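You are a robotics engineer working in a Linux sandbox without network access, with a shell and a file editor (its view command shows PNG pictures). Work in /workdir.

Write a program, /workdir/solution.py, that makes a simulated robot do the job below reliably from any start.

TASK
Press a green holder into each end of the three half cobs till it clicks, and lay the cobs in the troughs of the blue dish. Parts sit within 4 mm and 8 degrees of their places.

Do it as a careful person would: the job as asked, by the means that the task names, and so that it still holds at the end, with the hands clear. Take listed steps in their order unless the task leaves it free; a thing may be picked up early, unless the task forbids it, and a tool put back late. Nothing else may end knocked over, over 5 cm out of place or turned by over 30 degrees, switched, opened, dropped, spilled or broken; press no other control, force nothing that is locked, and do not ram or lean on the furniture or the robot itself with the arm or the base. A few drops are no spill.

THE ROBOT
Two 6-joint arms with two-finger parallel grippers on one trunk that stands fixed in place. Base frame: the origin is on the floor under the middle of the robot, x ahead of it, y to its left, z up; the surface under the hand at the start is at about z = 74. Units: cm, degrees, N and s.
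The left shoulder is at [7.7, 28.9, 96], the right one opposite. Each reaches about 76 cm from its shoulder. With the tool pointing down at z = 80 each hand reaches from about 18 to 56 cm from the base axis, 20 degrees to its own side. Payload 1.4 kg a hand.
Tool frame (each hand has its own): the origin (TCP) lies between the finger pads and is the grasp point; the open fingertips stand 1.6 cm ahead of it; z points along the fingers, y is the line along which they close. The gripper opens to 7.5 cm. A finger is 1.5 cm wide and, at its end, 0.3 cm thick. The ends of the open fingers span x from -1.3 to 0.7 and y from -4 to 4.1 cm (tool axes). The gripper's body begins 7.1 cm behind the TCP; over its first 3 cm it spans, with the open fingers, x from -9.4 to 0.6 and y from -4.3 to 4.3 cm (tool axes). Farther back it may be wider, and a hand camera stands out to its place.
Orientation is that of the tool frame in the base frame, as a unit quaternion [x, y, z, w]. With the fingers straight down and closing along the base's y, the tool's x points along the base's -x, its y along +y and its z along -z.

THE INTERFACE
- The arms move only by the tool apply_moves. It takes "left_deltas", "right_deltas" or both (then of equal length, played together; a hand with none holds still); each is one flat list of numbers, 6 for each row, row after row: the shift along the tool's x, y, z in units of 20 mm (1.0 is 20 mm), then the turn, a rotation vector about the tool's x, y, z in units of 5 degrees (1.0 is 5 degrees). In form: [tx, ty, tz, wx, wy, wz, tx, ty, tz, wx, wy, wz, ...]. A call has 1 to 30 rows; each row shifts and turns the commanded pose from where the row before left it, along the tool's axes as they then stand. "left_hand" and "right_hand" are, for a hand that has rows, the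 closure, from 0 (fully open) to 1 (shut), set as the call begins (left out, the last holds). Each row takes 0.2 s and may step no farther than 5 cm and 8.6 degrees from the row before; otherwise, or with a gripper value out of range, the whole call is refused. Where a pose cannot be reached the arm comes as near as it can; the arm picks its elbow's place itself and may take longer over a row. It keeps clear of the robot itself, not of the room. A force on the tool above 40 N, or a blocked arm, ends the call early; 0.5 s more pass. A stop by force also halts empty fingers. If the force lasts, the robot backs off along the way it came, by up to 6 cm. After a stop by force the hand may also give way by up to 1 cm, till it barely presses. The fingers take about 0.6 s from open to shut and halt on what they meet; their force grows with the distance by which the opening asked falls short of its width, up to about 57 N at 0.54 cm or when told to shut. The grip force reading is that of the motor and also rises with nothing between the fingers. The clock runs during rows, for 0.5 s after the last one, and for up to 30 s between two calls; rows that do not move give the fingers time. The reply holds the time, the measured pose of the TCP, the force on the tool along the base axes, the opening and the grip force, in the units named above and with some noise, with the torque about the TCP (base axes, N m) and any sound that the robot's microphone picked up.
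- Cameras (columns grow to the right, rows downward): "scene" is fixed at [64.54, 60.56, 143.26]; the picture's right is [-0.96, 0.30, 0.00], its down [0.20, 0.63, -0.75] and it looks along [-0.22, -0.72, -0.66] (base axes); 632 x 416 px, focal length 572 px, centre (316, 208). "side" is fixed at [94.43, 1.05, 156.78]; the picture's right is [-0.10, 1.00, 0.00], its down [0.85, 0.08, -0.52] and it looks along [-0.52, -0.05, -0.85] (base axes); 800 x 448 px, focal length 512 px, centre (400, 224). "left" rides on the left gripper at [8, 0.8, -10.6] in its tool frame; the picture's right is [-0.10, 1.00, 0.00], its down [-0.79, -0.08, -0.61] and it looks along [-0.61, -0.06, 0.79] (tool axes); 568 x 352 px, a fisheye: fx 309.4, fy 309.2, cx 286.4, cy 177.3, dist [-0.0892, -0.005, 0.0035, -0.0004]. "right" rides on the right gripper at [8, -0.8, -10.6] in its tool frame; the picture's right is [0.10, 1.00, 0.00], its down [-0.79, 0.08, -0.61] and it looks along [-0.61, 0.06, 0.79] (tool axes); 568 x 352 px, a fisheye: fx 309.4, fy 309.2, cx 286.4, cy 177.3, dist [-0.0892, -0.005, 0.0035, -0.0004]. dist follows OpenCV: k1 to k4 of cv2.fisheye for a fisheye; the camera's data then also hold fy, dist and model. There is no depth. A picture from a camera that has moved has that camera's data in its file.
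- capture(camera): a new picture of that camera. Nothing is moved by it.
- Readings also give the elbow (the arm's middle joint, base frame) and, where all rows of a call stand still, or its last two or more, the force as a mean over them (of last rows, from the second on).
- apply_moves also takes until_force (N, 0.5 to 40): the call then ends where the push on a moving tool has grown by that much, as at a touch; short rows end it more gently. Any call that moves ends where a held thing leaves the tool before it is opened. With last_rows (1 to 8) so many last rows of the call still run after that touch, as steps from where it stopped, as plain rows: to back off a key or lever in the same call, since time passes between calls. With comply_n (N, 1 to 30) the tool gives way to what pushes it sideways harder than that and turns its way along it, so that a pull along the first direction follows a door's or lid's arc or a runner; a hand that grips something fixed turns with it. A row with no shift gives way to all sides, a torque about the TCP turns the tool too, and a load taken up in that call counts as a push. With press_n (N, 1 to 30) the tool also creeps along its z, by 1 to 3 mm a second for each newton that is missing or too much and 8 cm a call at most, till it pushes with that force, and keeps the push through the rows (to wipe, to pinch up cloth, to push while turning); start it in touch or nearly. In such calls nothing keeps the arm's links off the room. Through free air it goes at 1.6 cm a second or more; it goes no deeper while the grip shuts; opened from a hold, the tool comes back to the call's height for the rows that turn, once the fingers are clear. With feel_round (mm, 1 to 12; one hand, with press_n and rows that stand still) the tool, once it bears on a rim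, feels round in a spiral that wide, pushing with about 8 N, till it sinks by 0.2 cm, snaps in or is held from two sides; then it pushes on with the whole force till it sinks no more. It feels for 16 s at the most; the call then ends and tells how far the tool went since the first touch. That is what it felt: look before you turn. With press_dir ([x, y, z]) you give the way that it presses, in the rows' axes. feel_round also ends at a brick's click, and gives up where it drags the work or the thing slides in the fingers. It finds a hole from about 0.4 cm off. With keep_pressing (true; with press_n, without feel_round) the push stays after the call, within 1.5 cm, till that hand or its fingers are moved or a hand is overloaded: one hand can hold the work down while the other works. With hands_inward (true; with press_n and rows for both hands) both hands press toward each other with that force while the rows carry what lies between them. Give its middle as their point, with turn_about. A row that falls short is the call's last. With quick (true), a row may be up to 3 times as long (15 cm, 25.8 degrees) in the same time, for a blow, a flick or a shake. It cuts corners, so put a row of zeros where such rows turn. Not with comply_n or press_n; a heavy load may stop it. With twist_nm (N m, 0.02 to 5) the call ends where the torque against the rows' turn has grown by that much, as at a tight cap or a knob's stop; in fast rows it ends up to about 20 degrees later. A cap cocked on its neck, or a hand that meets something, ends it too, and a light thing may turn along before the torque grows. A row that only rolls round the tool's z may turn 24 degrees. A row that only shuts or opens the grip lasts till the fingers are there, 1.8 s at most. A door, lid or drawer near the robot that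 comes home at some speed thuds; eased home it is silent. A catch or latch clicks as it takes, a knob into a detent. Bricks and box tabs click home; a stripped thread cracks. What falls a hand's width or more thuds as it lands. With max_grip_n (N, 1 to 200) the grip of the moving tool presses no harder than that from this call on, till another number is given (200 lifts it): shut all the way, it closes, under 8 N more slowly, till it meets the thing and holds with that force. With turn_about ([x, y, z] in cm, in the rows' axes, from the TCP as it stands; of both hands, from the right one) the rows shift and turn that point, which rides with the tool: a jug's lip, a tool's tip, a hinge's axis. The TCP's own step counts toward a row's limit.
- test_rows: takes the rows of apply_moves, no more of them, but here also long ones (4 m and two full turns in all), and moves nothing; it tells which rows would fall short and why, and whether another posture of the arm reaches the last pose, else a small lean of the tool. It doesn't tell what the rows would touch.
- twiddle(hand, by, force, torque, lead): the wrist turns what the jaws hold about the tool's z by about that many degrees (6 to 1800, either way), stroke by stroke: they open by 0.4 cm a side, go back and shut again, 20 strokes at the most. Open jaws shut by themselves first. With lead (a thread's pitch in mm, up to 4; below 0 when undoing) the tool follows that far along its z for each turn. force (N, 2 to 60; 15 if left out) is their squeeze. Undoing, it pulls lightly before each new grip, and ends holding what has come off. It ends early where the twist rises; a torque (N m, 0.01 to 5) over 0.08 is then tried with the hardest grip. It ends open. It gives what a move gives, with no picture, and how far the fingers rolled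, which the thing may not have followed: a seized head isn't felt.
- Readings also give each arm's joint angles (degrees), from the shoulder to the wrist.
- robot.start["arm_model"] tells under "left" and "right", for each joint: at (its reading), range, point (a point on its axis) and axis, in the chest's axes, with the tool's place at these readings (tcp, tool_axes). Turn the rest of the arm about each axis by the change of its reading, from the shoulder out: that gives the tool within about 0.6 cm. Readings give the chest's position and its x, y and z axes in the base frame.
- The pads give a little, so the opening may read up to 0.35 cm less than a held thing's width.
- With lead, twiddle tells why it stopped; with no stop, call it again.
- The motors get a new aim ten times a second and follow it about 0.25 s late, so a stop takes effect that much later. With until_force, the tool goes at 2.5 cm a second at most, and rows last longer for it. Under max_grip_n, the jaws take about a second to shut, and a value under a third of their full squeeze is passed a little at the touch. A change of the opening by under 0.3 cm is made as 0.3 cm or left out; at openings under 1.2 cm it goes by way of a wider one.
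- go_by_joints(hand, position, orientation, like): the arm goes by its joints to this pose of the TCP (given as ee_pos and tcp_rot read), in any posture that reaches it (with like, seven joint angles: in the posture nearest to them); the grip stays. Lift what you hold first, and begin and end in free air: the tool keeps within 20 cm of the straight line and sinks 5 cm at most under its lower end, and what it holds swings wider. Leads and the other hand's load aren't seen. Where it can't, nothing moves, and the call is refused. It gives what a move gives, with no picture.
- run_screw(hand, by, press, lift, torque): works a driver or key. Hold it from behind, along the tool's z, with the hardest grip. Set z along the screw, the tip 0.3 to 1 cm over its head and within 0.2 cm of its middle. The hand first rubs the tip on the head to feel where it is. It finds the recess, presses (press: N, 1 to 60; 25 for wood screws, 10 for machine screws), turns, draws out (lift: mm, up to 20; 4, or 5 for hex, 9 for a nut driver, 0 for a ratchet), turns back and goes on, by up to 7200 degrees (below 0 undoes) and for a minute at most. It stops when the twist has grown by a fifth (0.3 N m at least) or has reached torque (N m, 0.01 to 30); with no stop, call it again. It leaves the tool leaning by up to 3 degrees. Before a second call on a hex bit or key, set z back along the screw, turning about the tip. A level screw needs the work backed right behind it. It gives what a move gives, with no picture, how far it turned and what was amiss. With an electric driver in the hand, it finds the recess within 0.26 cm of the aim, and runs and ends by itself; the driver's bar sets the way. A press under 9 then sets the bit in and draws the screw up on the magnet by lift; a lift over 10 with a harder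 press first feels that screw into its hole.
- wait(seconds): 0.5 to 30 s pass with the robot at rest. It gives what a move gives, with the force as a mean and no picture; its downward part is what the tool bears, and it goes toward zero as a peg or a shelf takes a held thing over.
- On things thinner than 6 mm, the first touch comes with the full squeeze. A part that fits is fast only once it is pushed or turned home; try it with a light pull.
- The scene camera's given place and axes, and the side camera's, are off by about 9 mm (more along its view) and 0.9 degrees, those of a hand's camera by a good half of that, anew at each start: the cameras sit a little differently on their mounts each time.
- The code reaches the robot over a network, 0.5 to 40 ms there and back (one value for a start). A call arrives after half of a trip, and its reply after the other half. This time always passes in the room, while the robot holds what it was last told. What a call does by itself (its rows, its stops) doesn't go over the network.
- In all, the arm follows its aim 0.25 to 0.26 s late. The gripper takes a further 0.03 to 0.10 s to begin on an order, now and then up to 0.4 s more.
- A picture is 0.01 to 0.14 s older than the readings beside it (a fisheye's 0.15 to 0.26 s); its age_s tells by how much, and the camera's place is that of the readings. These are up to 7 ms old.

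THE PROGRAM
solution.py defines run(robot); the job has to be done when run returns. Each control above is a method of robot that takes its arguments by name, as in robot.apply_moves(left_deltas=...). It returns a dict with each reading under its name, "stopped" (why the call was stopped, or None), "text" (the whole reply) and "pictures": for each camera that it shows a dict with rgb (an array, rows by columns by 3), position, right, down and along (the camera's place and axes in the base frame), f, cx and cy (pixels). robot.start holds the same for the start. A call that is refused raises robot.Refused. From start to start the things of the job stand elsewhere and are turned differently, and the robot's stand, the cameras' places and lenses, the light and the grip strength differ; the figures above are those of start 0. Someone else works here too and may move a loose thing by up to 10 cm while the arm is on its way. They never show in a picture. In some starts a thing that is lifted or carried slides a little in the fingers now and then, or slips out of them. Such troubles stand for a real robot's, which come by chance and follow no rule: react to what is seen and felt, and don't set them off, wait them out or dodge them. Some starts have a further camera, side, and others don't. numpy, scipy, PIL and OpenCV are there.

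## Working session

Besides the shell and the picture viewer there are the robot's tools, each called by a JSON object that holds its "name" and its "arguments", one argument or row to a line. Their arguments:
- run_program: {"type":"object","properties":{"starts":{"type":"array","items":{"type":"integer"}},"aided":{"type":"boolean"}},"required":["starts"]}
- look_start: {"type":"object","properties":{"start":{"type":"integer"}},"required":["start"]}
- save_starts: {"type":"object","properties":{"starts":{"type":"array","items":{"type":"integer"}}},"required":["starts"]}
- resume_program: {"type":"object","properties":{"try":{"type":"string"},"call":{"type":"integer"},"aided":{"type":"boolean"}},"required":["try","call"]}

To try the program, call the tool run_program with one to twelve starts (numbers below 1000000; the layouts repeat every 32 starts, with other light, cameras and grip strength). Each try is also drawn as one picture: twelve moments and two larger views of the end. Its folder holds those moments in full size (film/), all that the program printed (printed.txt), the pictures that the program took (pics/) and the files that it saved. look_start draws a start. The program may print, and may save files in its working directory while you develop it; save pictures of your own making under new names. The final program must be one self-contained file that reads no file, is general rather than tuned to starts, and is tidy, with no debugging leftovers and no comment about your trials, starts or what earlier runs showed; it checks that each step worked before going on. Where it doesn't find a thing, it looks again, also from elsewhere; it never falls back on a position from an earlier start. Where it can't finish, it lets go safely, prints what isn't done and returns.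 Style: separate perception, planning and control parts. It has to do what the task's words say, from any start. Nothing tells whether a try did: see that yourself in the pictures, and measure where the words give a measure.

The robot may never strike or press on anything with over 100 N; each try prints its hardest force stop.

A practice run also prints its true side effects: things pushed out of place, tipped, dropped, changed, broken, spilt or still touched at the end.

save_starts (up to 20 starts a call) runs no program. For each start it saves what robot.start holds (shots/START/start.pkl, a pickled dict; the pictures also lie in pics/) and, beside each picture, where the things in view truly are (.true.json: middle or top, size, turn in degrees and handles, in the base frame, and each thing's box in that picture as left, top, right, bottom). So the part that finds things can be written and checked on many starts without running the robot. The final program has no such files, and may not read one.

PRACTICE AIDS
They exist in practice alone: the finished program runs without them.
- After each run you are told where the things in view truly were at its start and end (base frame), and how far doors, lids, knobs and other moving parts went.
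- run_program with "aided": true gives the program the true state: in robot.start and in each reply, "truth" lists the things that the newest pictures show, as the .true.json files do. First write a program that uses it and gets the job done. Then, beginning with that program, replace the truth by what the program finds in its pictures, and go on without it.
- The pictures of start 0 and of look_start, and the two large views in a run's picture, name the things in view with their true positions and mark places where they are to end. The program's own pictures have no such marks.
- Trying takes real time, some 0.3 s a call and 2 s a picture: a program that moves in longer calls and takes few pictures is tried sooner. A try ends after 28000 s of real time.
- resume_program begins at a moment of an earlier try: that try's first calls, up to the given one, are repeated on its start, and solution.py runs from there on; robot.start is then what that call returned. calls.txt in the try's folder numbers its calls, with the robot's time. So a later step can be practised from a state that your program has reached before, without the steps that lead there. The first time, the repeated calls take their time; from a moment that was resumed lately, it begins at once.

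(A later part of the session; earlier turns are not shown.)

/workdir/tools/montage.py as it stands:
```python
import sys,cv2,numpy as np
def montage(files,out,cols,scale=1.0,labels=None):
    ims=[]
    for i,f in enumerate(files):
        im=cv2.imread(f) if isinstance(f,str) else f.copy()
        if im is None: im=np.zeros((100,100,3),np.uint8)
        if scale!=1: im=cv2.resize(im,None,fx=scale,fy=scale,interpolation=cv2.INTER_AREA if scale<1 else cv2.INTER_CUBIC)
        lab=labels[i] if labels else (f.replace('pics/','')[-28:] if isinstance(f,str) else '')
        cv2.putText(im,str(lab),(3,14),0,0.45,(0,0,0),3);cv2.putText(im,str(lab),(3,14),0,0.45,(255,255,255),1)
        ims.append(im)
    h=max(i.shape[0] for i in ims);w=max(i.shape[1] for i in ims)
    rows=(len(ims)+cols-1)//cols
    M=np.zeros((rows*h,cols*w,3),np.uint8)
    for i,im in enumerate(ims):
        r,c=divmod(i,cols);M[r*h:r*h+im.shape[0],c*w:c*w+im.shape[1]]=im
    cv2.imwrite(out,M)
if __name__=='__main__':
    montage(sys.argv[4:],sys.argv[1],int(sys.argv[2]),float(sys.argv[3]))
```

View /workdir/out/a.png

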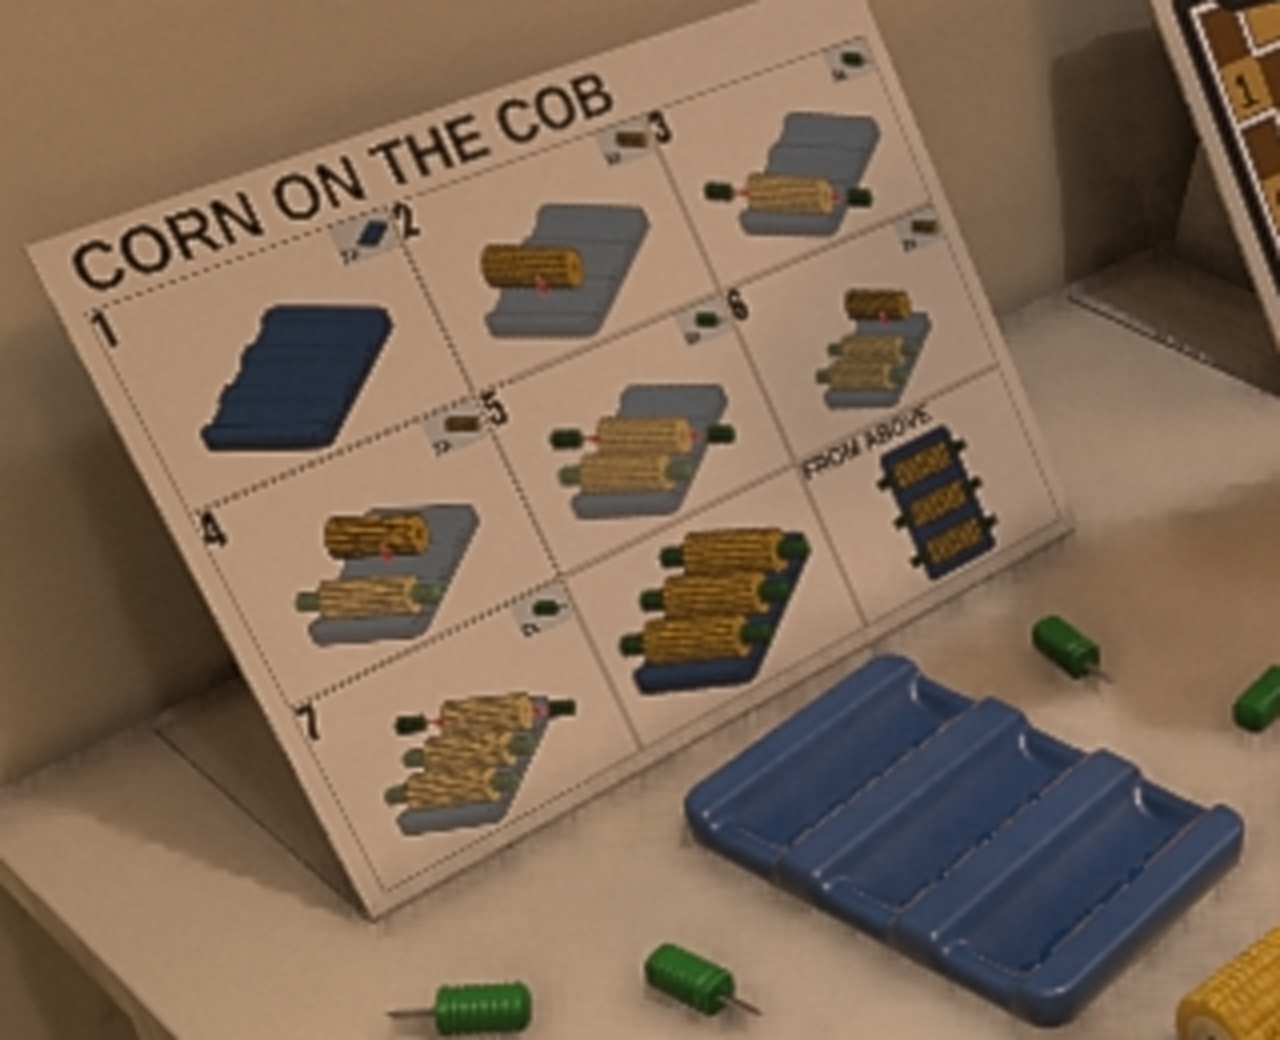

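{"name": "look_start", "arguments": {
  "start": 3
}}

```text
time: 0.0
left_ee_pos: [35.41, 17.53, 95.92]
left_tcp_rot: [0.0, 1.0, 0.001, 0.001]
left_wrist_force: [-0.1, 1.2, 0.0]
left_wrist_torque: [-0.03, 0.03, 0.01]
left_opening: 7.5
left_finger_force: 0.1
left_joint angles: [20.3, 19.5, 0.0, 86.3, 74.1, 90.2, 20.3]
left_elbow: [16.11, 26.18, 120.91]
right_ee_pos: [30.34, -14.02, 95.9]
right_tcp_rot: [0.001, 1.0, 0.002, 0.0]
right_wrist_force: [-0.4, -0.1, -0.2]
right_wrist_torque: [0.0, 0.01, 0.01]
right_opening: 7.5
right_finger_force: 0.0
right_joint angles: [29.0, 12.5, 0.0, 95.5, 72.0, 89.8, 29.1]
right_elbow: [12.71, -26.3, 121.79]
chest position: [0.01, 0.02, 96.0]
chest axes: [[1.0, 0.0, 0.0], [0.0, 1.0, 0.0], [0.0, 0.0, 1.0]]
pictures: runs/003_start3/pics/000_scene.png, runs/003_start3/pics/000_right.png, runs/003_start3/pics/000_left.png, runs/003_start3/pics/000_side.png
```

View /workdir/runs/003_start3/pics/000_side.png

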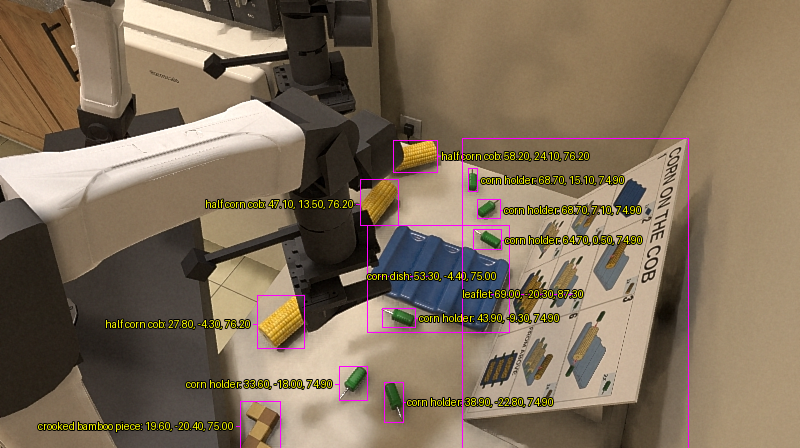

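```bash
cd /workdir; python3 tools/montage.py out/a.png 3 1 shots/{13,14,18,22,31,20}/pics/000_scene.png;  python3 tools/montage.py out/b.png 2 1 shots/{13,14,18,26}/pics/000_side.png; ls runs/*/ runs/*/pics
```

```text
runs/003_start3/:
pics

runs/003_start3/pics:
000_left.json
000_left.png
000_right.json
000_right.png
000_scene.json
000_scene.png
000_side.json
000_side.png
```

View /workdir/out/a.png

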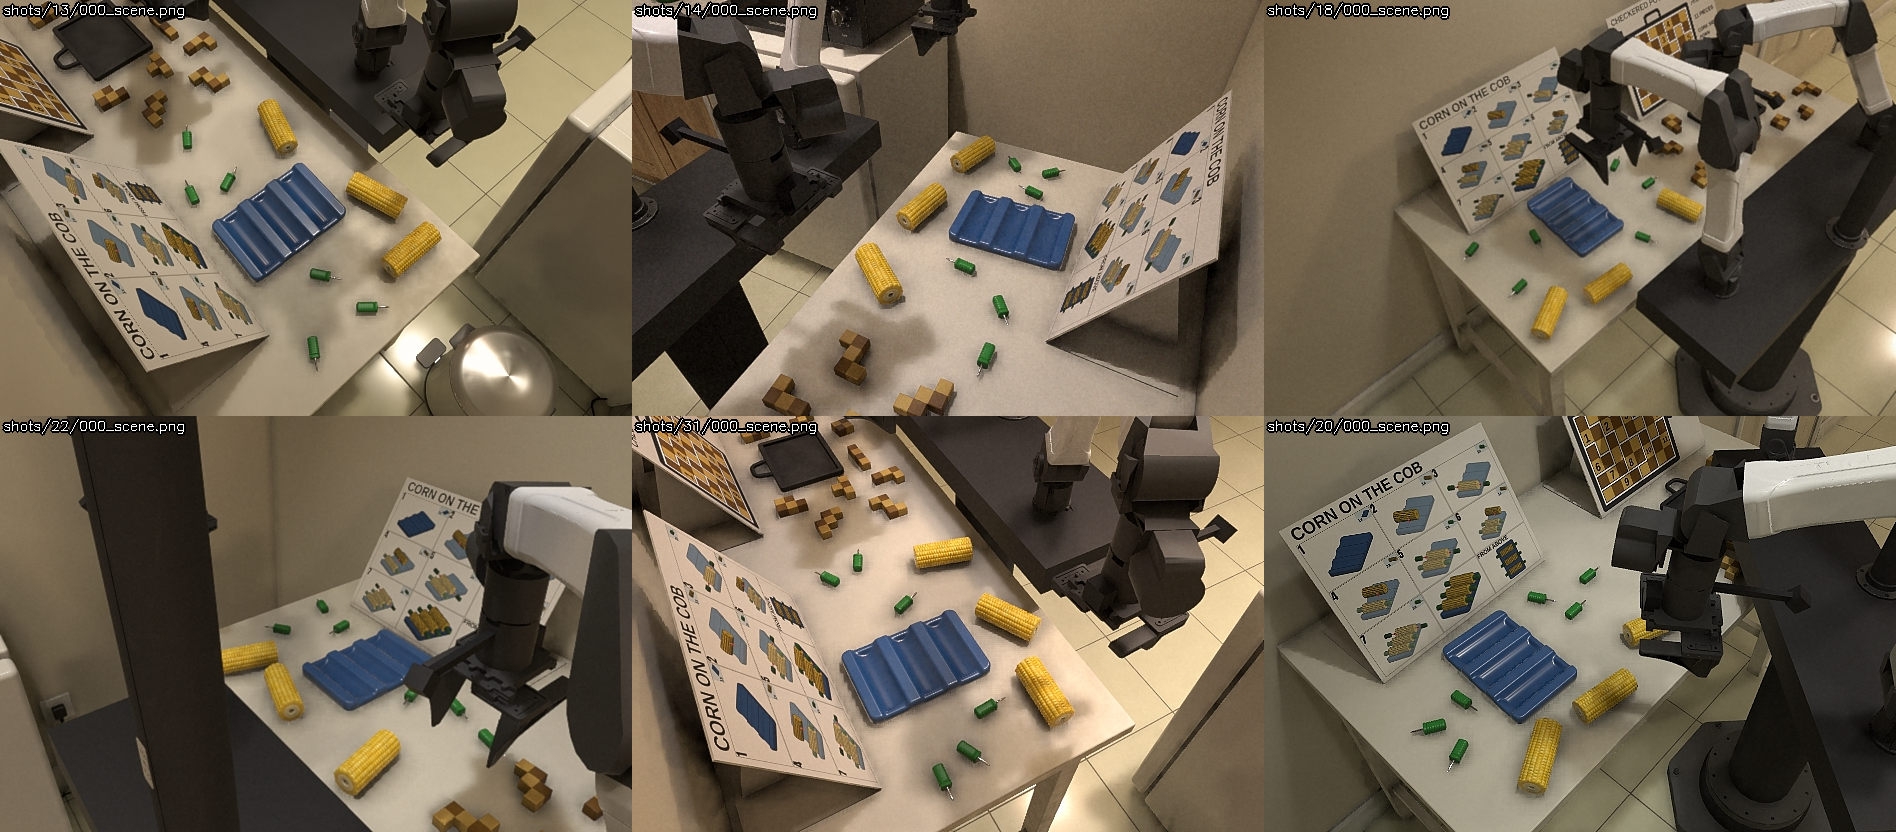

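View /workdir/out/b.png

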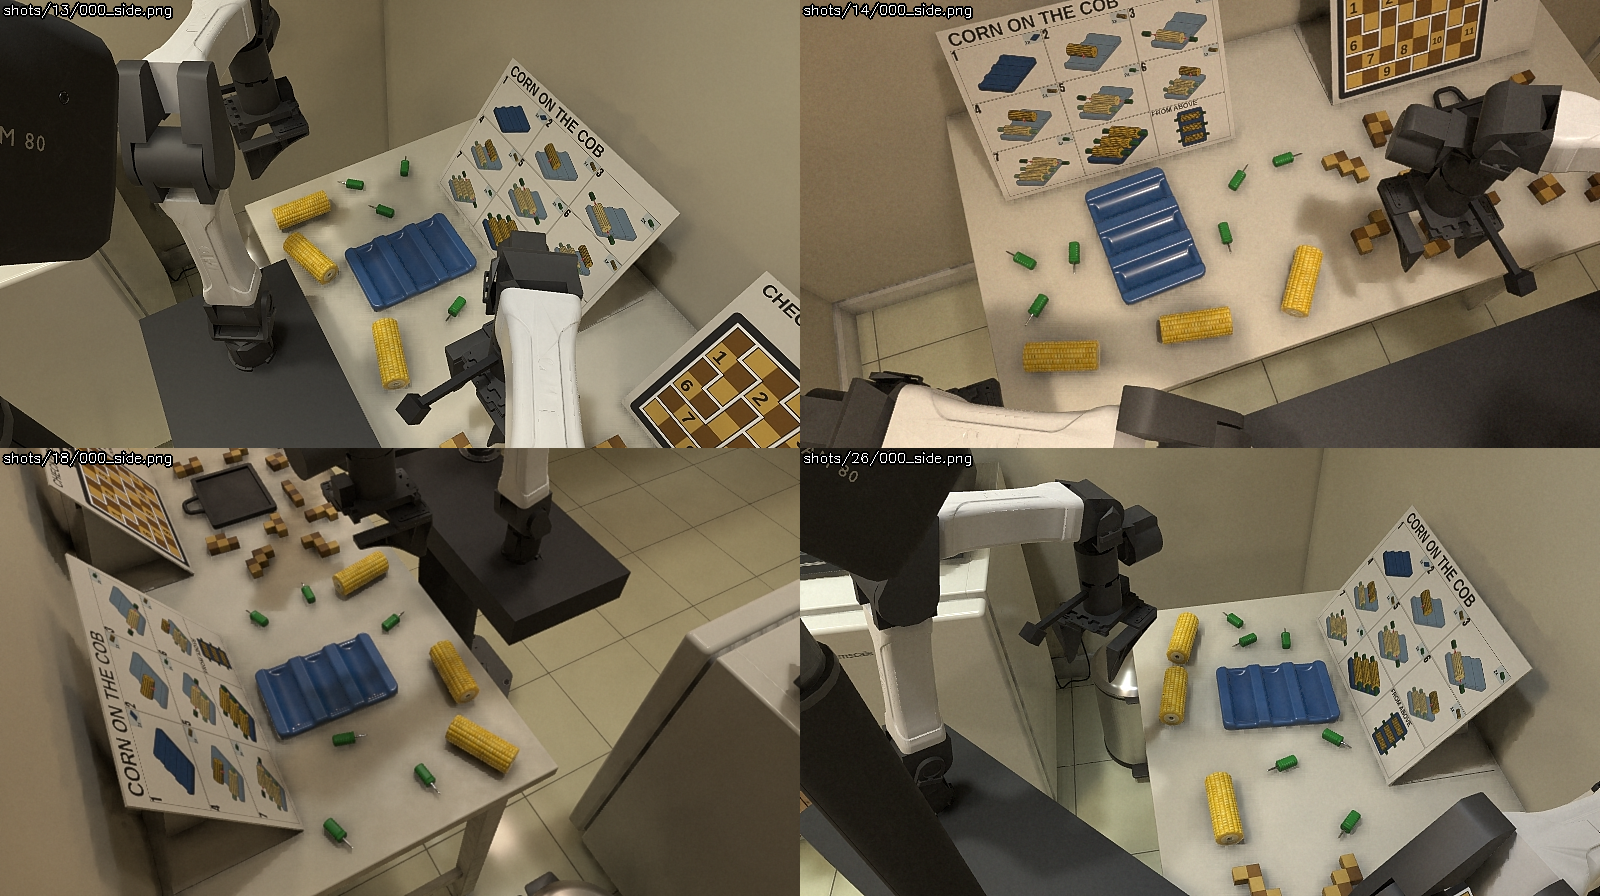

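```bash
cd /workdir; cat > tools/truth.py <<'E'
import json,pickle,glob,numpy as np
from scipy.spatial.transform import Rotation as Rot
from scipy.optimize import least_squares
def things(s):
    th={}
    for f in glob.glob(f'/workdir/shots/{s}/pics/*.true.json'):
        for t in json.load(open(f))['things']:
            th[(t['name'],tuple(t['centre']))]=t
    return list(th.values())
def camR(p): return np.array([p['right'],p['down'],p['along']],float).T
def proj(p,R,c,X):
    q=(X-c)@R
    if p.get('model')=='fisheye':
        r=np.hypot(q[:,0],q[:,1]);th=np.arctan2(r,q[:,2]);k=p['dist']
        td=th*(1+k[0]*th**2+k[1]*th**4+k[2]*th**6+k[3]*th**8)
        return np.c_[p['f']*td*q[:,0]/r+p['cx'],p['fy']*td*q[:,1]/r+p['cy']]
    return np.c_[p['f']*q[:,0]/q[:,2]+p['cx'],p['f']*q[:,1]/q[:,2]+p['cy']]
def corners(t):
    s=np.array(t['size'])
    if t['name']=='corn holder': s=s[::-1]
    C=np.array([[a,b,c] for a in(-.5,.5) for b in(-.5,.5) for c in(-.5,.5)])*s
    return Rot.from_euler('z',t['yaw'],degrees=True).apply(C)+t['centre']
def fitcam(p,T,shape):
    T=[t for t in T if 'box' in t and t['name'] in('corn holder','half corn cob','corn dish') and t['box'][0]>1 and t['box'][1]>1 and t['box'][2]<shape[1]-2 and t['box'][3]<shape[0]-2]
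    R0=camR(p);c0=np.array(p['position'])
    def res(x):
        R=Rot.from_rotvec(x[3:]).as_matrix()@R0;o=[]
        for t in T:
            u=proj(p,R,c0+x[:3],corners(t));o+=list(np.r_[u.min(0),u.max(0)]-t['box'])
        return np.array(o)
    if len(T)<3: return None
    r=least_squares(res,np.zeros(6),loss='soft_l1')
    return r.x,np.sqrt(np.mean(r.fun**2)),len(T),np.sqrt(np.mean(res(np.zeros(6))**2))
if __name__=='__main__':
    np.set_printoptions(precision=2,suppress=True,linewidth=200)
    for s in range(8):
        d=pickle.load(open(f'shots/{s}/start.pkl','rb'))
        for c,p in d['pictures'].items():
            r=fitcam(p,json.load(open(f'shots/{s}/pics/000_{c}.true.json'))['things'],p['rgb'].shape)
            if r: print(s,c,r[0][:3],np.degrees(r[0][3:]),'rms %.2f n %d rms0 %.1f'%r[1:])
E
python3 tools/truth.py; python3 - <<'E'
import pickle,numpy as np
for s in range(0,40,4):
    d=pickle.load(open(f'/workdir/shots/{s}/start.pkl','rb'))
    print(s,[(c,p['f'],p['cx'],p['cy'],p.get('dist'),p['rgb'].shape[:2]) for c,p in d['pictures'].items() if c!='right'])
E
```

```text
0 scene [1.25 1.85 0.39] [-0.9  -0.53 -0.89] rms 2.98 n 10 rms0 4.1
0 right [0.19 0.81 1.22] [-0.14  2.48 -1.37] rms 3.57 n 7 rms0 6.2
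0 left [0.3  0.08 1.15] [-0.83  0.86  1.33] rms 4.57 n 10 rms0 7.1
0 side [ 2.9  -2.7   1.05] [ 1.9   1.29 -0.24] rms 2.99 n 10 rms0 3.2
1 scene [-0.25  4.45 -0.44] [-0.97  0.36 -0.23] rms 3.50 n 10 rms0 8.5
1 right [0.9  0.65 1.83] [-0.21  5.14 -3.33] rms 3.80 n 7 rms0 10.7
1 left [-0.96 -0.56 -0.33] [-0.13 -2.64  0.19] rms 3.76 n 10 rms0 7.1
1 side [-3.21  0.65  0.6 ] [-1.48 -1.11 -0.4 ] rms 3.48 n 10 rms0 6.5
2 scene [-0.52  1.54  0.14] [-0.36 -0.06 -0.6 ] rms 2.85 n 10 rms0 6.8
2 right [-0.88  1.86  1.34] [-5.32  0.09  1.13] rms 3.62 n 6 rms0 7.5
2 left [-1.25  0.79  4.9 ] [-0.66  1.43  2.52] rms 3.38 n 8 rms0 11.0
2 side [-10.18  -2.98  -1.52] [ 1.28 -1.67  0.27] rms 3.15 n 8 rms0 3.9
3 scene [0.99 0.55 0.9 ] [0.91 0.33 0.84] rms 4.05 n 10 rms0 7.2
3 right [-1.8   2.22  1.68] [-3.77 -0.47 -0.71] rms 3.99 n 7 rms0 5.6
3 left [-1.29  1.3  -1.31] [-1.53 -2.36 -0.58] rms 3.76 n 8 rms0 4.2
3 side [0.99 0.64 5.22] [-1.64  0.62  1.11] rms 6.64 n 10 rms0 7.4
4 scene [-0.87  4.96  1.52] [-0.96 -0.87 -0.26] rms 3.28 n 10 rms0 6.6
4 right [2.27 0.01 3.27] [-2.77  9.19 -0.53] rms 3.28 n 6 rms0 17.5
4 left [0.28 0.32 5.57] [2.87 5.56 2.58] rms 2.33 n 4 rms0 4.7
4 side [ 2.54 -1.65  1.69] [ 1.63  1.02 -0.45] rms 3.61 n 10 rms0 4.3
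5 scene [-1.5   3.67 -1.68] [-1.07  0.17  0.46] rms 6.35 n 10 rms0 10.4
5 right [-0.49 -1.14  1.48] [-0.58  1.03  0.16] rms 3.60 n 10 rms0 4.4
5 left [-2.34 -2.    3.02] [ 8.95 -2.02  5.36] rms 2.46 n 5 rms0 22.4
5 side [-1.16  0.71  1.51] [0.01 0.14 0.57] rms 2.92 n 10 rms0 7.1
6 scene [-0.49  1.02  0.32] [-0.13 -0.15 -0.01] rms 2.74 n 10 rms0 4.2
6 right [-0.83  1.31  0.79] [-0.75 -0.97 -1.78] rms 3.37 n 5 rms0 4.8
6 left [-0.51  0.58  1.17] [ 0.64  1.79 -0.52] rms 4.52 n 10 rms0 7.9
6 side [-3.07  1.1  -1.31] [-0.63 -1.76 -0.05] rms 3.59 n 10 rms0 4.2
7 scene [ 1.3   0.28 -0.88] [-0.74  0.86 -0.19] rms 3.04 n 10 rms0 3.8
7 right [-1.03  1.26  0.2 ] [-0.35 -0.65 -1.33] rms 4.92 n 7 rms0 6.1
7 left [ 0.65 -0.05  0.84] [ 2.38  2.19 -2.52] rms 4.14 n 10 rms0 9.5
7 side [3.73 0.11 3.17] [0.36 0.81 0.18] rms 2.59 n 10 rms0 3.2
0 [('scene', 571.5, 316.0, 208.0, None, (416, 632)), ('left', 309.4, 286.4, 177.3, array([-0.0892, -0.005 ,  0.0035, -0.0004]), (352, 568)), ('side', 511.6, 400.0, 224.0, None, (448, 800))]
4 [('scene', 571.5, 316.0, 208.0, None, (416, 632)), ('left', 309.4, 286.4, 177.3, array([-0.0892, -0.005 ,  0.0035, -0.0004]), (352, 568)), ('side', 577.8, 400.0, 224.0, None, (448, 800))]
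8 [('scene', 555.3, 316.0, 208.0, None, (416, 632)), ('left', 309.4, 286.4, 177.3, array([-0.0892, -0.005 ,  0.0035, -0.0004]), (352, 568)), ('side', 493.7, 400.0, 224.0, None, (448, 800))]
12 [('scene', 571.5, 316.0, 208.0, None, (416, 632)), ('left', 309.4, 286.4, 177.3, array([-0.0892, -0.005 ,  0.0035, -0.0004]), (352, 568)), ('side', 588.6, 400.0, 224.0, None, (448, 800))]
16 [('scene', 571.5, 316.0, 208.0, None, (416, 632)), ('left', 309.4, 286.4, 177.3, array([-0.0892, -0.005 ,  0.0035, -0.0004]), (352, 568)), ('side', 615.4, 400.0, 224.0, None, (448, 800))]
20 [('scene', 571.5, 316.0, 208.0, None, (416, 632)), ('left', 309.4, 286.4, 177.3, array([-0.0892, -0.005 ,  0.0035, -0.0004]), (352, 568)), ('side', 558.3, 400.0, 224.0, None, (448, 800))]
24 [('scene', 542.0, 316.0, 208.0, None, (416, 632)), ('left', 309.4, 286.4, 177.3, array([-0.0892, -0.005 ,  0.0035, -0.0004]), (352, 568)), ('side', 603.3, 400.0, 224.0, None, (448, 800))]
28 [('scene', 571.5, 316.0, 208.0, None, (416, 632)), ('left', 309.4, 286.4, 177.3, array([-0.0892, -0.005 ,  0.0035, -0.0004]), (352, 568)), ('side', 541.1, 400.0, 224.0, None, (448, 800))]
32 [('scene', 571.5, 316.0, 208.0, None, (416, 632)), ('left', 309.4, 286.4, 177.3, array([-0.0892, -0.005 ,  0.0035, -0.0004]), (352, 568)), ('side', 536.5, 400.0, 224.0, None, (448, 800))]
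36 [('scene', 571.5, 316.0, 208.0, None, (416, 632)), ('left', 309.4, 286.4, 177.3, array([-0.0892, -0.005 ,  0.0035, -0.0004]), (352, 568)), ('side', 520.1, 400.0, 224.0, None, (448, 800))]
```

```bash
cd /workdir; mkdir -p src; cat > src/kin0.py <<'E'
import numpy as np
from scipy.spatial.transform import Rotation as Rot
def rx(a): c,s=np.cos(a),np.sin(a);return np.array([[1,0,0],[0,c,-s],[0,s,c]])
def ry(a): c,s=np.cos(a),np.sin(a);return np.array([[c,0,s],[0,1,0],[-s,0,c]])
def rz(a): c,s=np.cos(a),np.sin(a);return np.array([[c,-s,0],[s,c,0],[0,0,1]])
E
python3 - <<'E'
import pickle,numpy as np,sys
sys.path.insert(0,'src')
from kin0 import *
np.set_printoptions(precision=3,suppress=True,linewidth=200)
for s in range(0,40,5):
    d=pickle.load(open(f'shots/{s}/start.pkl','rb'))
    for side,sg in(('left',-1),('right',1)):
        m=d['arm_model'][side];q=np.radians(m['at']);P=np.array(m['point']);A=np.array(m['axis'])
        az=sg*q[0];R1=rz(az)
        sh=R1.T@(P[1]-P[0]);R2=R1@ry(q[1]);l1=R2.T@(P[3]-P[1]);R3=R2@ry(q[3]);l2=R3.T@(P[4]-P[3]);R4=R3@ry(q[4]);l3=R4.T@(P[5]-P[4])
        R6=R4@rx(sg*(q[5]-np.pi/2))@rz(sg*q[6]);W=P[4]+R4@[0,0,l3[2]]
        print(side,P[0],sh,l1,l2,l3,R6.T@(np.array(m['tcp'])-W),np.abs(R6-np.array(m['tool_axes']).T).max(), R6.T@(d['pictures'][side]['position']-np.array(m['tcp'])-d['chest position']))
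    print((R6.T@np.array([d['pictures']['right'][k] for k in('right','down','along')]).T).T.ravel())
E
```

```text
left [ 6.   30.   -4.09] [ 2.    -0.007  4.09 ] [ 0.001 -0.    26.399] [-6.     0.006 24.5  ] [-3.944 -0.002  7.4  ] [ 4.401  0.001 16.633] 6.513052941412023e-05 [  7.954   0.827 -10.57 ]
right [  6.   -30.    -4.09] [2.002 0.001 4.09 ] [-0.008 -0.001 26.401] [-6.002  0.005 24.508] [-3.943 -0.005  7.399] [ 4.405 -0.008 16.629] 6.101022737019842e-05 [  8.043  -0.768 -10.629]
[ 0.097  0.995 -0.    -0.786  0.076 -0.613 -0.61   0.06   0.79 ]
left [ 6.   30.   -4.09] [ 2.002 -0.003  4.09 ] [-0.006  0.004 26.394] [-6.004 -0.006 24.503] [-3.953  0.008  7.397] [ 4.398  0.007 16.624] 0.00018582307463682396 [  7.967   0.812 -10.552]
right [  6.   -30.    -4.09] [2.001 0.    4.09 ] [-0.007  0.004 26.401] [-5.998  0.005 24.503] [-3.95  -0.005  7.393] [ 4.4   -0.013 16.631] 0.0002468278318694441 [  7.934  -0.805 -10.627]
[ 0.098  0.995 -0.001 -0.787  0.077 -0.612 -0.609  0.061  0.791]
left [ 6.   30.   -4.09] [ 2.006 -0.001  4.09 ] [-0.005  0.    26.401] [-5.998 -0.003 24.501] [-3.942  0.004  7.403] [ 4.408 -0.002 16.624] 5.3735679029193184e-05 [  7.987   0.747 -10.57 ]
right [  6.   -30.    -4.09] [ 2.003 -0.001  4.09 ] [-0.002 -0.001 26.398] [-6.008  0.006 24.499] [-3.946 -0.     7.401] [ 4.403 -0.    16.629] 8.300380029838041e-05 [  7.886  -0.793 -10.635]
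[ 0.097  0.995  0.    -0.787  0.076 -0.612 -0.61   0.059  0.791]
left [ 6.   30.   -4.09] [ 2.001 -0.005  4.09 ] [-0.001  0.003 26.402] [-5.998 -0.004 24.496] [-3.952  0.012  7.398] [ 4.401  0.002 16.636] 0.0001487663723113424 [  7.899   0.764 -10.575]
right [  6.   -30.    -4.09] [2.001 0.005 4.09 ] [-0.004 -0.006 26.396] [-6.007  0.008 24.505] [-3.95  -0.005  7.401] [ 4.402 -0.005 16.625] 4.5619313700416444e-05 [  7.941  -0.714 -10.62 ]
[ 0.098  0.995 -0.    -0.787  0.077 -0.613 -0.61   0.06   0.79 ]
left [ 6.   30.   -4.09] [ 2.004 -0.004  4.09 ] [-0.    -0.002 26.401] [-5.997  0.006 24.502] [-3.95  -0.001  7.394] [ 4.405 -0.001 16.632] 0.0001230494838399261 [  7.922   0.839 -10.563]
right [  6.   -30.    -4.09] [ 2.   -0.    4.09] [-0.001  0.001 26.405] [-5.998  0.003 24.498] [-3.946 -0.005  7.404] [ 4.402 -0.012 16.628] 0.0001449733334098861 [  8.009  -0.722 -10.611]
[ 0.098  0.995  0.    -0.787  0.077 -0.612 -0.609  0.06   0.791]
left [ 6.   30.   -4.09] [ 1.995 -0.003  4.09 ] [ 0.006 -0.    26.398] [-6.007  0.002 24.495] [-3.948 -0.006  7.406] [ 4.402  0.    16.624] 3.967257137599148e-05 [  7.968   0.742 -10.574]
right [  6.   -30.    -4.09] [2.003 0.001 4.09 ] [-0.001  0.003 26.395] [-6.009 -0.007 24.5  ] [-3.95   0.003  7.408] [ 4.397  0.003 16.629] 6.82406833952447e-05 [  7.883  -0.798 -10.625]
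[ 0.099  0.995 -0.    -0.787  0.078 -0.612 -0.609  0.061  0.791]
left [ 6.   30.   -4.09] [ 1.996 -0.001  4.09 ] [ 0.002 -0.006 26.402] [-6.003  0.009 24.502] [-3.953 -0.001  7.398] [ 4.402  0.004 16.639] 7.402756344387137e-05 [  7.899   0.759 -10.567]
right [  6.   -30.    -4.09] [2.001 0.002 4.09 ] [-0.005  0.003 26.401] [-5.996 -0.006 24.505] [-3.944  0.002  7.392] [ 4.405 -0.003 16.63 ] 0.0001795453549067363 [  7.96   -0.72  -10.614]
[ 0.099  0.995 -0.    -0.787  0.078 -0.612 -0.609  0.061  0.791]
left [ 6.   30.   -4.09] [ 2.004 -0.001  4.09 ] [-0.004  0.002 26.4  ] [-5.997 -0.008 24.505] [-3.943  0.007  7.396] [ 4.395  0.004 16.627] 0.00010143321578522926 [  8.019   0.782 -10.57 ]
right [  6.   -30.    -4.09] [1.997 0.004 4.09 ] [ 0.005  0.001 26.402] [-6.003  0.001 24.496] [-3.955 -0.006  7.405] [ 4.395 -0.01  16.624] 0.00012809179269307198 [  7.942  -0.862 -10.625]
[ 0.098  0.995  0.001 -0.786  0.078 -0.614 -0.611  0.059  0.79 ]
```

```bash
cd /workdir; cat > src/base.py <<'E'
import numpy as np, cv2, pickle
from scipy.spatial.transform import Rotation as Rot
from scipy.optimize import least_squares
np.set_printoptions(precision=2,suppress=True,linewidth=200)
D=np.pi/180
def rx(a): c,s=np.cos(a),np.sin(a);return np.array([[1,0,0],[0,c,-s],[0,s,c]])
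def ry(a): c,s=np.cos(a),np.sin(a);return np.array([[c,0,s],[0,1,0],[-s,0,c]])
def rz(a): c,s=np.cos(a),np.sin(a);return np.array([[c,-s,0],[s,c,0],[0,0,1]])
def pose(R,p):
    T=np.eye(4);T[:3,:3]=R;T[:3,3]=p;return T
def inv(T): return pose(T[:3,:3].T,-T[:3,:3].T@T[:3,3])
def rv(R): return Rot.from_matrix(R).as_rotvec()
def rm(v): return Rot.from_rotvec(v).as_matrix()
L1=26.4;L2=np.hypot(6,24.5);EL=np.arctan2(6,24.5);L3=7.4;TOOL=np.array([4.4,0,16.63])
class Kin:
    def __init__(s,side):
        s.sg=-1 if side=='left' else 1
        s.o=np.array([6.,-30.*s.sg,96.])
    def from_read(s,j):
        j=np.radians(j);return np.array([s.sg*j[0],j[1],j[3],j[4],s.sg*(j[5]-np.pi/2),s.sg*j[6]])
    def chain(s,q):
        R1=rz(q[0]);p2=s.o+R1@[2,0,0];R2=R1@ry(q[1]);p3=p2+R2@[0,0,L1];R3=R2@ry(q[2]);p4=p3+R3@[-6,0,24.5]
        R4=R3@ry(q[3]);W=p4+R4@[0,0,L3];R6=R4@rx(q[4])@rz(q[5])
        return np.array([s.o,p2,p3,p4,W,W]),np.array([[0,0,1],R1[:,1],R1[:,1],R1[:,1],R4[:,0],R6[:,2]]),pose(R6,W+R6@TOOL)
    def fk(s,q): return s.chain(q)[2]
    def jac(s,q,pt=None):
        P,A,T=s.chain(q);pt=T[:3,3] if pt is None else pt
        return np.r_[np.cross(A,pt-P).T,A.T]
    def ik(s,T):
        R=T[:3,:3];W=T[:3,3]-R@TOOL-s.o;az=np.arctan2(W[1],W[0]);M=rz(-az)@R
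        phi=np.arctan2(M[0,2],M[2,2])%(2*np.pi);a5=-np.arcsin(M[1,2]);a6=np.arctan2(M[1,0],M[1,1])
        r=np.hypot(W[0],W[1])-2-L3*np.sin(phi);z=W[2]-L3*np.cos(phi)
        c=(r*r+z*z-L1*L1-L2*L2)/(2*L1*L2)
        if abs(c)>1: return None
        b=np.arccos(c);q2=np.arctan2(r,z)-np.arctan2(L2*np.sin(b),L1+L2*np.cos(b));q3=b+EL
        return np.array([az,q2,q3,phi-q2-q3,a5,a6])
LOG=[]
class Arm:
    def __init__(s,robot,side):
        s.r=robot;s.side=side;s.k=Kin(side);s.read(robot.start);s.cmd=s.T.copy()
    def read(s,d):
        n=s.side;s.last=d
        s.T=pose(Rot.from_quat(d[n+'_tcp_rot']).as_matrix(),d[n+'_ee_pos']);s.q=s.k.from_read(d[n+'_joint angles'])
        s.F=np.array(d[n+'_wrist_force']);s.M=np.array(d[n+'_wrist_torque']);s.open=d[n+'_opening'];s.ff=d[n+'_finger_force']
    def rows(s,path):
        out=[];c=s.cmd
        for T in path:
            d=inv(c)@T;out+=list(d[:3,3]/2)+list(rv(d[:3,:3])/D/5);c=T
        return [float(v) for v in out]
    def line(s,T,step=3.,ang=7.,n=None,A=None):
        A=s.cmd if A is None else A;v=rv(A[:3,:3].T@T[:3,:3])
        n=n or max(1,int(np.ceil(max(np.linalg.norm(T[:3,3]-A[:3,3])/step,np.linalg.norm(v)/D/ang))))
        return [pose(A[:3,:3]@rm(v*t),A[:3,3]+(T[:3,3]-A[:3,3])*t) for t in np.arange(1,n+1)/n]
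    def jline(s,T,step=3.,ang=7.):
        a=s.k.ik(s.cmd);b=s.k.ik(T);n=1
        while True:
            P=[s.k.fk(a+(b-a)*t) for t in np.arange(0,n+1)/n]
            if all(np.linalg.norm(u[:3,3]-w[:3,3])<step and np.linalg.norm(rv(u[:3,:3].T@w[:3,:3]))<ang*D for u,w in zip(P,P[1:])): return P[1:]
            n+=1
    def play(s,path,hand=None,**kw):
        for i in range(0,len(path),30):
            a={s.side+'_deltas':s.rows(path[i:i+30])}
            if hand is not None: a[s.side+'_hand']=hand
            d=s.r.apply_moves(**a,**kw);s.cmd=path[i:i+30][-1].copy();s.read(d)
            LOG.append((s.side,s.cmd.copy(),{k:v for k,v in d.items() if k!='pictures'}))
            if d['stopped']: print('STOP',d['stopped']);break
        return d
    def go(s,T,**kw): return s.play(s.jline(T),**kw)
    def lin(s,T,step=2.,**kw): return s.play(s.line(T,step),**kw)
    def show(s,tag=''):
        qc=s.k.ik(s.cmd)
        print(tag,s.side,'pos',s.T[:3,3],'err',s.T[:3,3]-s.cmd[:3,3],'dq',(s.q-qc)/D if qc is not None else None,'F',s.F,'M',s.M,'open',s.open,s.ff)
def down(yaw,p,tilt=0.):
    "tool -x points along yaw; tilt>0 leans the fingers toward that direction"
    return pose(rz(yaw*D)@ry((180-tilt)*D),p)
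def truth(d,name): return [t for t in d['truth'] if t['name']==name]
def dump(name='log.pkl',extra=None): pickle.dump((LOG,extra),open(name,'wb'))
E
cat > src/exp.py <<'E'
def run(robot):
    L=Arm(robot,'left');R=Arm(robot,'right')
    print([k for k in robot.start], robot.start['truth'][:2] if isinstance(robot.start['truth'],list) else robot.start['truth'])
    print([m for m in dir(robot) if not m.startswith('_')])
    d=L.play([L.cmd]*2);print(d['text'],list(d),list(d.get('pictures',{})))
    L.show('still')
    for v in([5,0,0],[-5,0,0],[0,5,0],[0,-5,0],[0,0,-5],[0,0,5],[.2,0,0],[.2,0,0],[.2,0,0],[.2,0,0],[-.2,0,0],[-.2,0,0],[-.2,0,0],[-.2,0,0]):
        T=L.cmd.copy();T[:3,3]+=v;d=L.lin(T);L.show(str(v))
    print(d['text'])
    d=robot.capture(camera='left');print(d['text'],list(d))
    d=robot.wait(seconds=2);print(d['text']);L.read(d);L.show('wait')
    print(robot.test_rows(left_deltas=[-15,0,0,0,0,0])['text'])
    dump()
E
cat src/base.py src/exp.py > solution.py
```

```text
(no output)
```

{"name": "run_program", "arguments": {
  "starts": [7],
  "aided": true
}}

```text
start 7: the program ran to its end; ended at 16 s after 18 calls; force stops 0; side effects: none; picture: runs/004_start7/film.png
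truly, at the start (base frame, cm): corn dish middle [53.3, -1.4, 75.0], turned -126.0 degrees; half corn cob middle [56.1, 24.7, 76.2], turned 39.0 degrees; half corn cob middle [37.3, 8.0, 76.2], turned -126.0 degrees; half corn cob middle [28.7, -4.8, 76.2], turned -94.0 degrees; corn holder middle [63.4, 14.4, 74.9], turned -93.0 degrees; corn holder middle [62.1, 7.0, 74.9], turned -60.0 degrees; corn holder middle [68.2, 9.8, 74.9], turned -133.0 degrees; corn holder middle [37.5, -10.9, 74.9], turned -13.0 degrees; corn holder middle [47.2, -14.5, 74.9], turned 1.0 degrees; corn holder middle [37.5, -22.7, 74.9], turned 78.0 degrees; crooked bamboo piece middle [19.6, -20.4, 75.0], turned -45.0 degrees; zigzag bamboo piece middle [27.8, -29.9, 75.0], turned -133.0 degrees; tee bamboo piece middle [17.0, -32.2, 75.0], turned -47.0 degrees; thick bamboo piece middle [25.1, -40.4, 75.0], turned 41.0 degrees; leaflet middle [66.3, -22.3, 87.3], turned -134.0 degrees
truly, at the end (base frame, cm): corn dish middle [53.3, -1.4, 75.0], turned -126.0 degrees; half corn cob middle [56.1, 24.7, 76.2], turned 39.0 degrees; half corn cob middle [37.3, 8.0, 76.2], turned -126.0 degrees; half corn cob middle [28.7, -4.8, 76.2], turned -94.0 degrees; corn holder middle [63.4, 14.4, 74.9], turned -93.0 degrees; corn holder middle [62.1, 7.0, 74.9], turned -60.0 degrees; corn holder middle [68.2, 9.8, 74.9], turned -133.0 degrees; corn holder middle [37.5, -10.9, 74.9], turned -13.0 degrees; corn holder middle [47.2, -14.5, 74.9], turned 1.0 degrees; corn holder middle [37.5, -22.7, 74.9], turned 78.0 degrees; crooked bamboo piece middle [19.6, -20.4, 75.0], turned -45.0 degrees; zigzag bamboo piece middle [27.8, -29.9, 75.0], turned -133.0 degrees; tee bamboo piece middle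 [17.0, -32.2, 75.0], turned -47.0 degrees; thick bamboo piece middle [25.1, -40.4, 75.0], turned 41.0 degrees; leaflet middle [66.3, -22.3, 87.3], turned -134.0 degrees
 0.03 -0.02 -0.12] dq [ 0.02  0.2  -0.04 -0.1  -0.02  0.03] F [ 0.6 -0.3  1.1] M [ 0.    0.03 -0.06] open 7.5 0.0
[-0.2, 0, 0] left pos [35.14 18.87 95.72] err [ 0.05 -0.03 -0.11] dq [ 0.02  0.43 -0.2   0.04 -0.02  0.04] F [1.2 0.  0.8] M [-0.01  0.01  0.01] open 7.5 0.1
[-0.2, 0, 0] left pos [34.99 18.91 95.75] err [ 0.1   0.01 -0.08] dq [ 0.02  0.36 -0.26  0.08 -0.02  0.14] F [ 2.6 -1.2  0.7] M [-0.03  0.05 -0.02] open 7.5 0.0
[-0.2, 0, 0] left pos [34.7  18.94 95.76] err [ 0.01  0.04 -0.07] dq [ 0.03  0.28 -0.12  0.11 -0.02  0.14] F [ 4.2 -0.7  0.8] M [-0.03  0.03 -0.02] open 7.5 0.1
time: 13.5
left_ee_pos: [34.7, 18.94, 95.76]
left_tcp_rot: [0.0, 1.0, -0.002, -0.002]
left_wrist_force: [4.2, -0.7, 0.8]
left_wrist_torque: [-0.03, 0.03, -0.02]
left_opening: 7.5
left_finger_force: 0.1
left_joint angles: [18.4, 17.2, 0.0, 89.9, 73.1, 89.8, 18.4]
left_elbow: [15.28, 26.9, 121.18]
right_ee_pos: [32.12, -8.95, 95.84]
right_tcp_rot: [0.0, 1.0, -0.001, -0.002]
right_wrist_force: [-0.8, 0.0, 0.4]
right_wrist_torque: [0.0, -0.01, 0.04]
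right_opening: 7.5
right_finger_force: 0.1
right_joint angles: [34.6, 22.1, 0.0, 83.0, 75.1, 90.0, 34.6]
right_elbow: [15.79, -23.18, 120.51]
left joints allow a turn about the tool's z of: [140.0, -100.0]
chest position: [-0.03, -0.02, 95.99]
chest axes: [[1.0, 0.0, 0.0], [0.0, 1.0, 0.0], [0.0, 0.0, 1.0]]
taken ['stopped', 'text', 'taken', 'truth', 'pictures']
time: 16.0
left_ee_pos: [34.69, 18.96, 95.75]
left_tcp_rot: [0.0, 1.0, -0.001, -0.003]
left_wrist_force: [0.9, -0.6, -0.7]
left_mean force: [1.48, -0.25, 0.37]
left_wrist_torque: [0.03, 0.02, -0.05]
left_opening: 7.5
left_finger_force: 0.1
left_joint angles: [18.4, 17.2, 0.0, 89.9, 73.1, 89.8, 18.4]
left_elbow: [15.28, 26.9, 121.18]
right_ee_pos: [32.12, -8.95, 95.84]
right_tcp_rot: [0.0, 1.0, -0.001, -0.002]
right_wrist_force: [-0.7, -1.3, 0.1]
right_mean force: [-0.08, 0.1, 0.07]
right_wrist_torque: [0.01, 0.0, -0.01]
right_opening: 7.5
right_finger_force: 0.0
right_joint angles: [34.6, 22.1, 0.0, 83.0, 75.1, 90.0, 34.6]
right_elbow: [15.79, -23.18, 120.51]
chest position: [-0.03, -0.02, 95.99]
chest axes: [[1.0, 0.0, 0.0], [0.0, 1.0, 0.0], [0.0, 0.0, 1.0]]
wait left pos [34.69 18.96 95.75] err [ 0.    0.06 -0.08] dq [ 0.03  0.28 -0.12  0.11 -0.02  0.14] F [ 0.9 -0.6 -0.7] M [ 0.03  0.02 -0.05] open 7.5 0.1
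left hand would fall short: row 1 (row 1: joint 4 at its end (1 is at the shoulder); short by 18.8 cm and 0.0 degrees; no clear posture reaches the last pose from here)
```

```bash
cd /workdir; ls runs/004_start7 runs/004_start7/pics; cut -c1-330 runs/004_start7/printed.txt | head -42; head -5 runs/004_start7/calls.txt | cut -c1-200
```

```text
runs/004_start7:
calls.txt
film
film.png
log.pkl
pics
printed.txt
solution.py

runs/004_start7/pics:
000_left.json
000_left.png
000_right.json
000_right.png
000_scene.json
000_scene.png
000_side.json
000_side.png
018_left.json
018_left.png
['stopped', 'text', 'time', 'left_ee_pos', 'left_tcp_rot', 'left_wrist_force', 'left_wrist_torque', 'left_opening', 'left_finger_force', 'left_joint angles', 'left_elbow', 'right_ee_pos', 'right_tcp_rot', 'right_wrist_force', 'right_wrist_torque', 'right_opening', 'right_finger_force', 'right_joint angles', 'right_elbow', 'chest
['Refused', 'start']
time: 1.0
left_ee_pos: [34.69, 18.91, 95.83]
left_tcp_rot: [-0.001, 1.0, -0.002, 0.0]
left_wrist_force: [-0.1, -0.3, -0.7]
left_mean force: [0.07, 0.0, -0.08]
left_wrist_torque: [0.03, -0.01, 0.01]
left_opening: 7.5
left_finger_force: 0.0
left_joint angles: [18.4, 16.9, 0.0, 90.1, 73.0, 89.8, 18.5]
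left_elbow: [15.2, 26.89, 121.3]
right_ee_pos: [32.12, -8.95, 95.84]
right_tcp_rot: [0.0, 1.0, -0.001, -0.002]
right_wrist_force: [0.3, -0.7, 0.1]
right_mean force: [0.02, -0.04, 0.12]
right_wrist_torque: [-0.03, 0.0, -0.02]
right_opening: 7.5
right_finger_force: 0.2
right_joint angles: [34.6, 22.1, 0.0, 83.0, 75.1, 90.0, 34.6]
right_elbow: [15.79, -23.18, 120.51]
left joints allow a turn about the tool's z of: [140.0, -100.0]
chest position: [-0.03, -0.02, 95.99]
chest axes: [[1.0, 0.0, 0.0], [0.0, 1.0, 0.0], [0.0, 0.0, 1.0]] ['stopped', 'text', 'time', 'left_ee_pos', 'left_tcp_rot', 'left_wrist_force', 'left_mean force', 'left_wrist_torque', 'left_opening', 'left_finger_force', 'left_joint angles', 'left_elbow', 'right_ee_pos', 'right_tcp_rot', 'right_wrist_force', 'right_mean force', '
still left pos [34.69 18.91 95.83] err [0.   0.01 0.  ] dq [ 0.03 -0.02  0.08  0.01 -0.02  0.04] F [-0.1 -0.3 -0.7] M [ 0.03 -0.01  0.01] open 7.5 0.0
[5, 0, 0] left pos [39.66 18.91 95.85] err [-0.03  0.01  0.02] dq [-0.06 -0.38  0.41 -0.37 -0.02 -0.04] F [-4.2  0.7 -1.9] M [-0.01 -0.04  0.05] open 7.5 0.0
[-5, 0, 0] left pos [34.65 18.93 95.75] err [-0.04  0.03 -0.08] dq [ 0.03  0.18 -0.02  0.11 -0.02  0.14] F [ 5.7 -0.9  1.8] M [ 0.02  0.03 -0.05] open 7.5 0.1
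[0, 5, 0] left pos [34.71 23.95 95.71] err [ 0.02  0.05 -0.12] dq [ 0.02  0.43 -0.23  0.15 -0.13  0.03] F [ 5.4 -1.6  1.7] M [ 0.05 -0.01  0.04] open 7.5 0.0
[0, -5, 0] left pos [34.72 19.01 95.8 ] err [ 0.03  0.11 -0.03] dq [ 0.23 -0.22  0.38 -0.29 -0.02  0.24] F [-2.2  0.8 -1.3] M [-0.02  0.01 -0.04] open 7.5 0.0
[0, 0, -5] left pos [34.73 19.03 91.01] err [0.04 0.13 0.18] dq [ 0.23 -0.28 -0.03  0.18 -0.02  0.24] F [-2.4  0.9  0.3] M [ 0.01  0.03 -0.04] open 7.5 0.0
[0, 0, 5] left pos [34.54 18.98 95.59] err [-0.15  0.08 -0.24] dq [ 0.03 -0.02  0.58 -0.29 -0.02  0.14] F [-4.3  1.7 -2.3] M [-0.01 -0.04 -0.07] open 7.5 0.0
[0.2, 0, 0] left pos [34.82 18.92 95.77] err [-0.07  0.02 -0.06] dq [ 0.02 -0.34  0.54 -0.42 -0.02  0.04] F [-0.3  0.  -0.8] M [-0.03 -0.04  0.01] open 7.5 0.0
[0.2, 0, 0] left pos [35.04 18.91 95.81] err [-0.05  0.01 -0.02] dq [ 0.02 -0.27  0.4  -0.26 -0.02  0.04] F [-1.1  2.  -1. ] M [-0.04 -0.02  0.02] open 7.5 0.2
[0.2, 0, 0] left pos [35.25 18.87 95.85] err [-0.04 -0.03  0.02] dq [-0.08 -0.3   0.26 -0.3  -0.02  0.03] F [-2.  -0.2  0. ] M [-0.02 -0.05 -0.01] open 7.5 0.1
[0.2, 0, 0] left pos [35.47 18.82 95.86] err [-0.02 -0.08  0.03] dq [-0.08 -0.23  0.13 -0.14 -0.02 -0.07] F [-1.3  0.5 -1.2] M [ 0.   -0.02  0.03] open 7.5 0.0
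[-0.2, 0, 0] left pos [35.32 18.88 95.71] err [ 0.03 -0.02 -0.12] dq [ 0.02  0.2  -0.04 -0.1  -0.02  0.03] F [ 0.6 -0.3  1.1] M [ 0.    0.03 -0.06] open 7.5 0.0
[-0.2, 0, 0] left pos [35.14 18.87 95.72] err [ 0.05 -0.03 -0.11] dq [ 0.02  0.43 -0.2   0.04 -0.02  0.04] F [1.2 0.  0.8] M [-0.01  0.01  0.01] open 7.5 0.1
[-0.2, 0, 0] left pos [34.99 18.91 95.75] err [ 0.1   0.01 -0.08] dq [ 0.02  0.36 -0.26  0.08 -0.02  0.14] F [ 2.6 -1.2  0.7] M [-0.03  0.05 -0.02] open 7.5 0.0
[-0.2, 0, 0] left pos [34.7  18.94 95.76] err [ 0.01  0.04 -0.07] dq [ 0.03  0.28 -0.12  0.11 -0.02  0.14] F [ 4.2 -0.7  0.8] M [-0.03  0.03 -0.02] open 7.5 0.1
time: 13.5
left_ee_pos: [34.7, 18.94, 95.76]
left_tcp_rot: [0.0, 1.0, -0.002, -0.002]
1 1.0 s apply_moves
2 2.1 s apply_moves
3 3.2 s apply_moves
4 4.3 s apply_moves
5 5.4 s apply_moves
```

```bash
cd /workdir; cat > src/exp.py <<'E'
def run(robot):
    L=Arm(robot,'left');R=Arm(robot,'right')
    caps=[]
    def cap(a,c=None):
        d=robot.capture(camera=c or a.side);caps.append((c or a.side,a.q.copy(),a.T.copy(),a.open,d['truth'],d['taken']));print(d['taken'])
    L.go(down(0,[33,35,96]))
    R.go(down(54,[33,2,88]));cap(R)
    R.go(down(54,[30,-2,82],25));cap(R)
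    R.go(down(54,[37.3,8,84]));cap(R)
    R.lin(down(54,[37.3,8,76.6]));R.show('at cob');cap(R)
    R.play([R.cmd]*6,hand=1.0,max_grip_n=15);R.show('grip');cap(R)
    R.lin(down(54,[37.3,8,86]));R.show('lift');cap(R);cap(R,'scene')
    R.play([R.cmd]*6,hand=1.0,max_grip_n=200);R.show('grip');cap(R)
    R.lin(down(54,[37.3,8,76.8]));R.play([R.cmd]*4,hand=0.0)
    R.lin(down(54,[37.3,8,86]));cap(R)
    R.go(down(1,[48.4,-14.5,85]));cap(R)
    R.lin(down(1,[48.4,-14.5,79]));cap(R)
    R.lin(down(1,[48.4,-14.5,76.0]),hand=0.4);R.show('at holder');cap(R)
    R.play([R.cmd]*6,hand=1.0);R.show('grip');cap(R)
    R.lin(down(1,[48.4,-14.5,85]));cap(R);cap(R,'scene');cap(R,'side')
    dump(extra=caps)
E
cat src/base.py src/exp.py > solution.py
```

```text
(no output)
```

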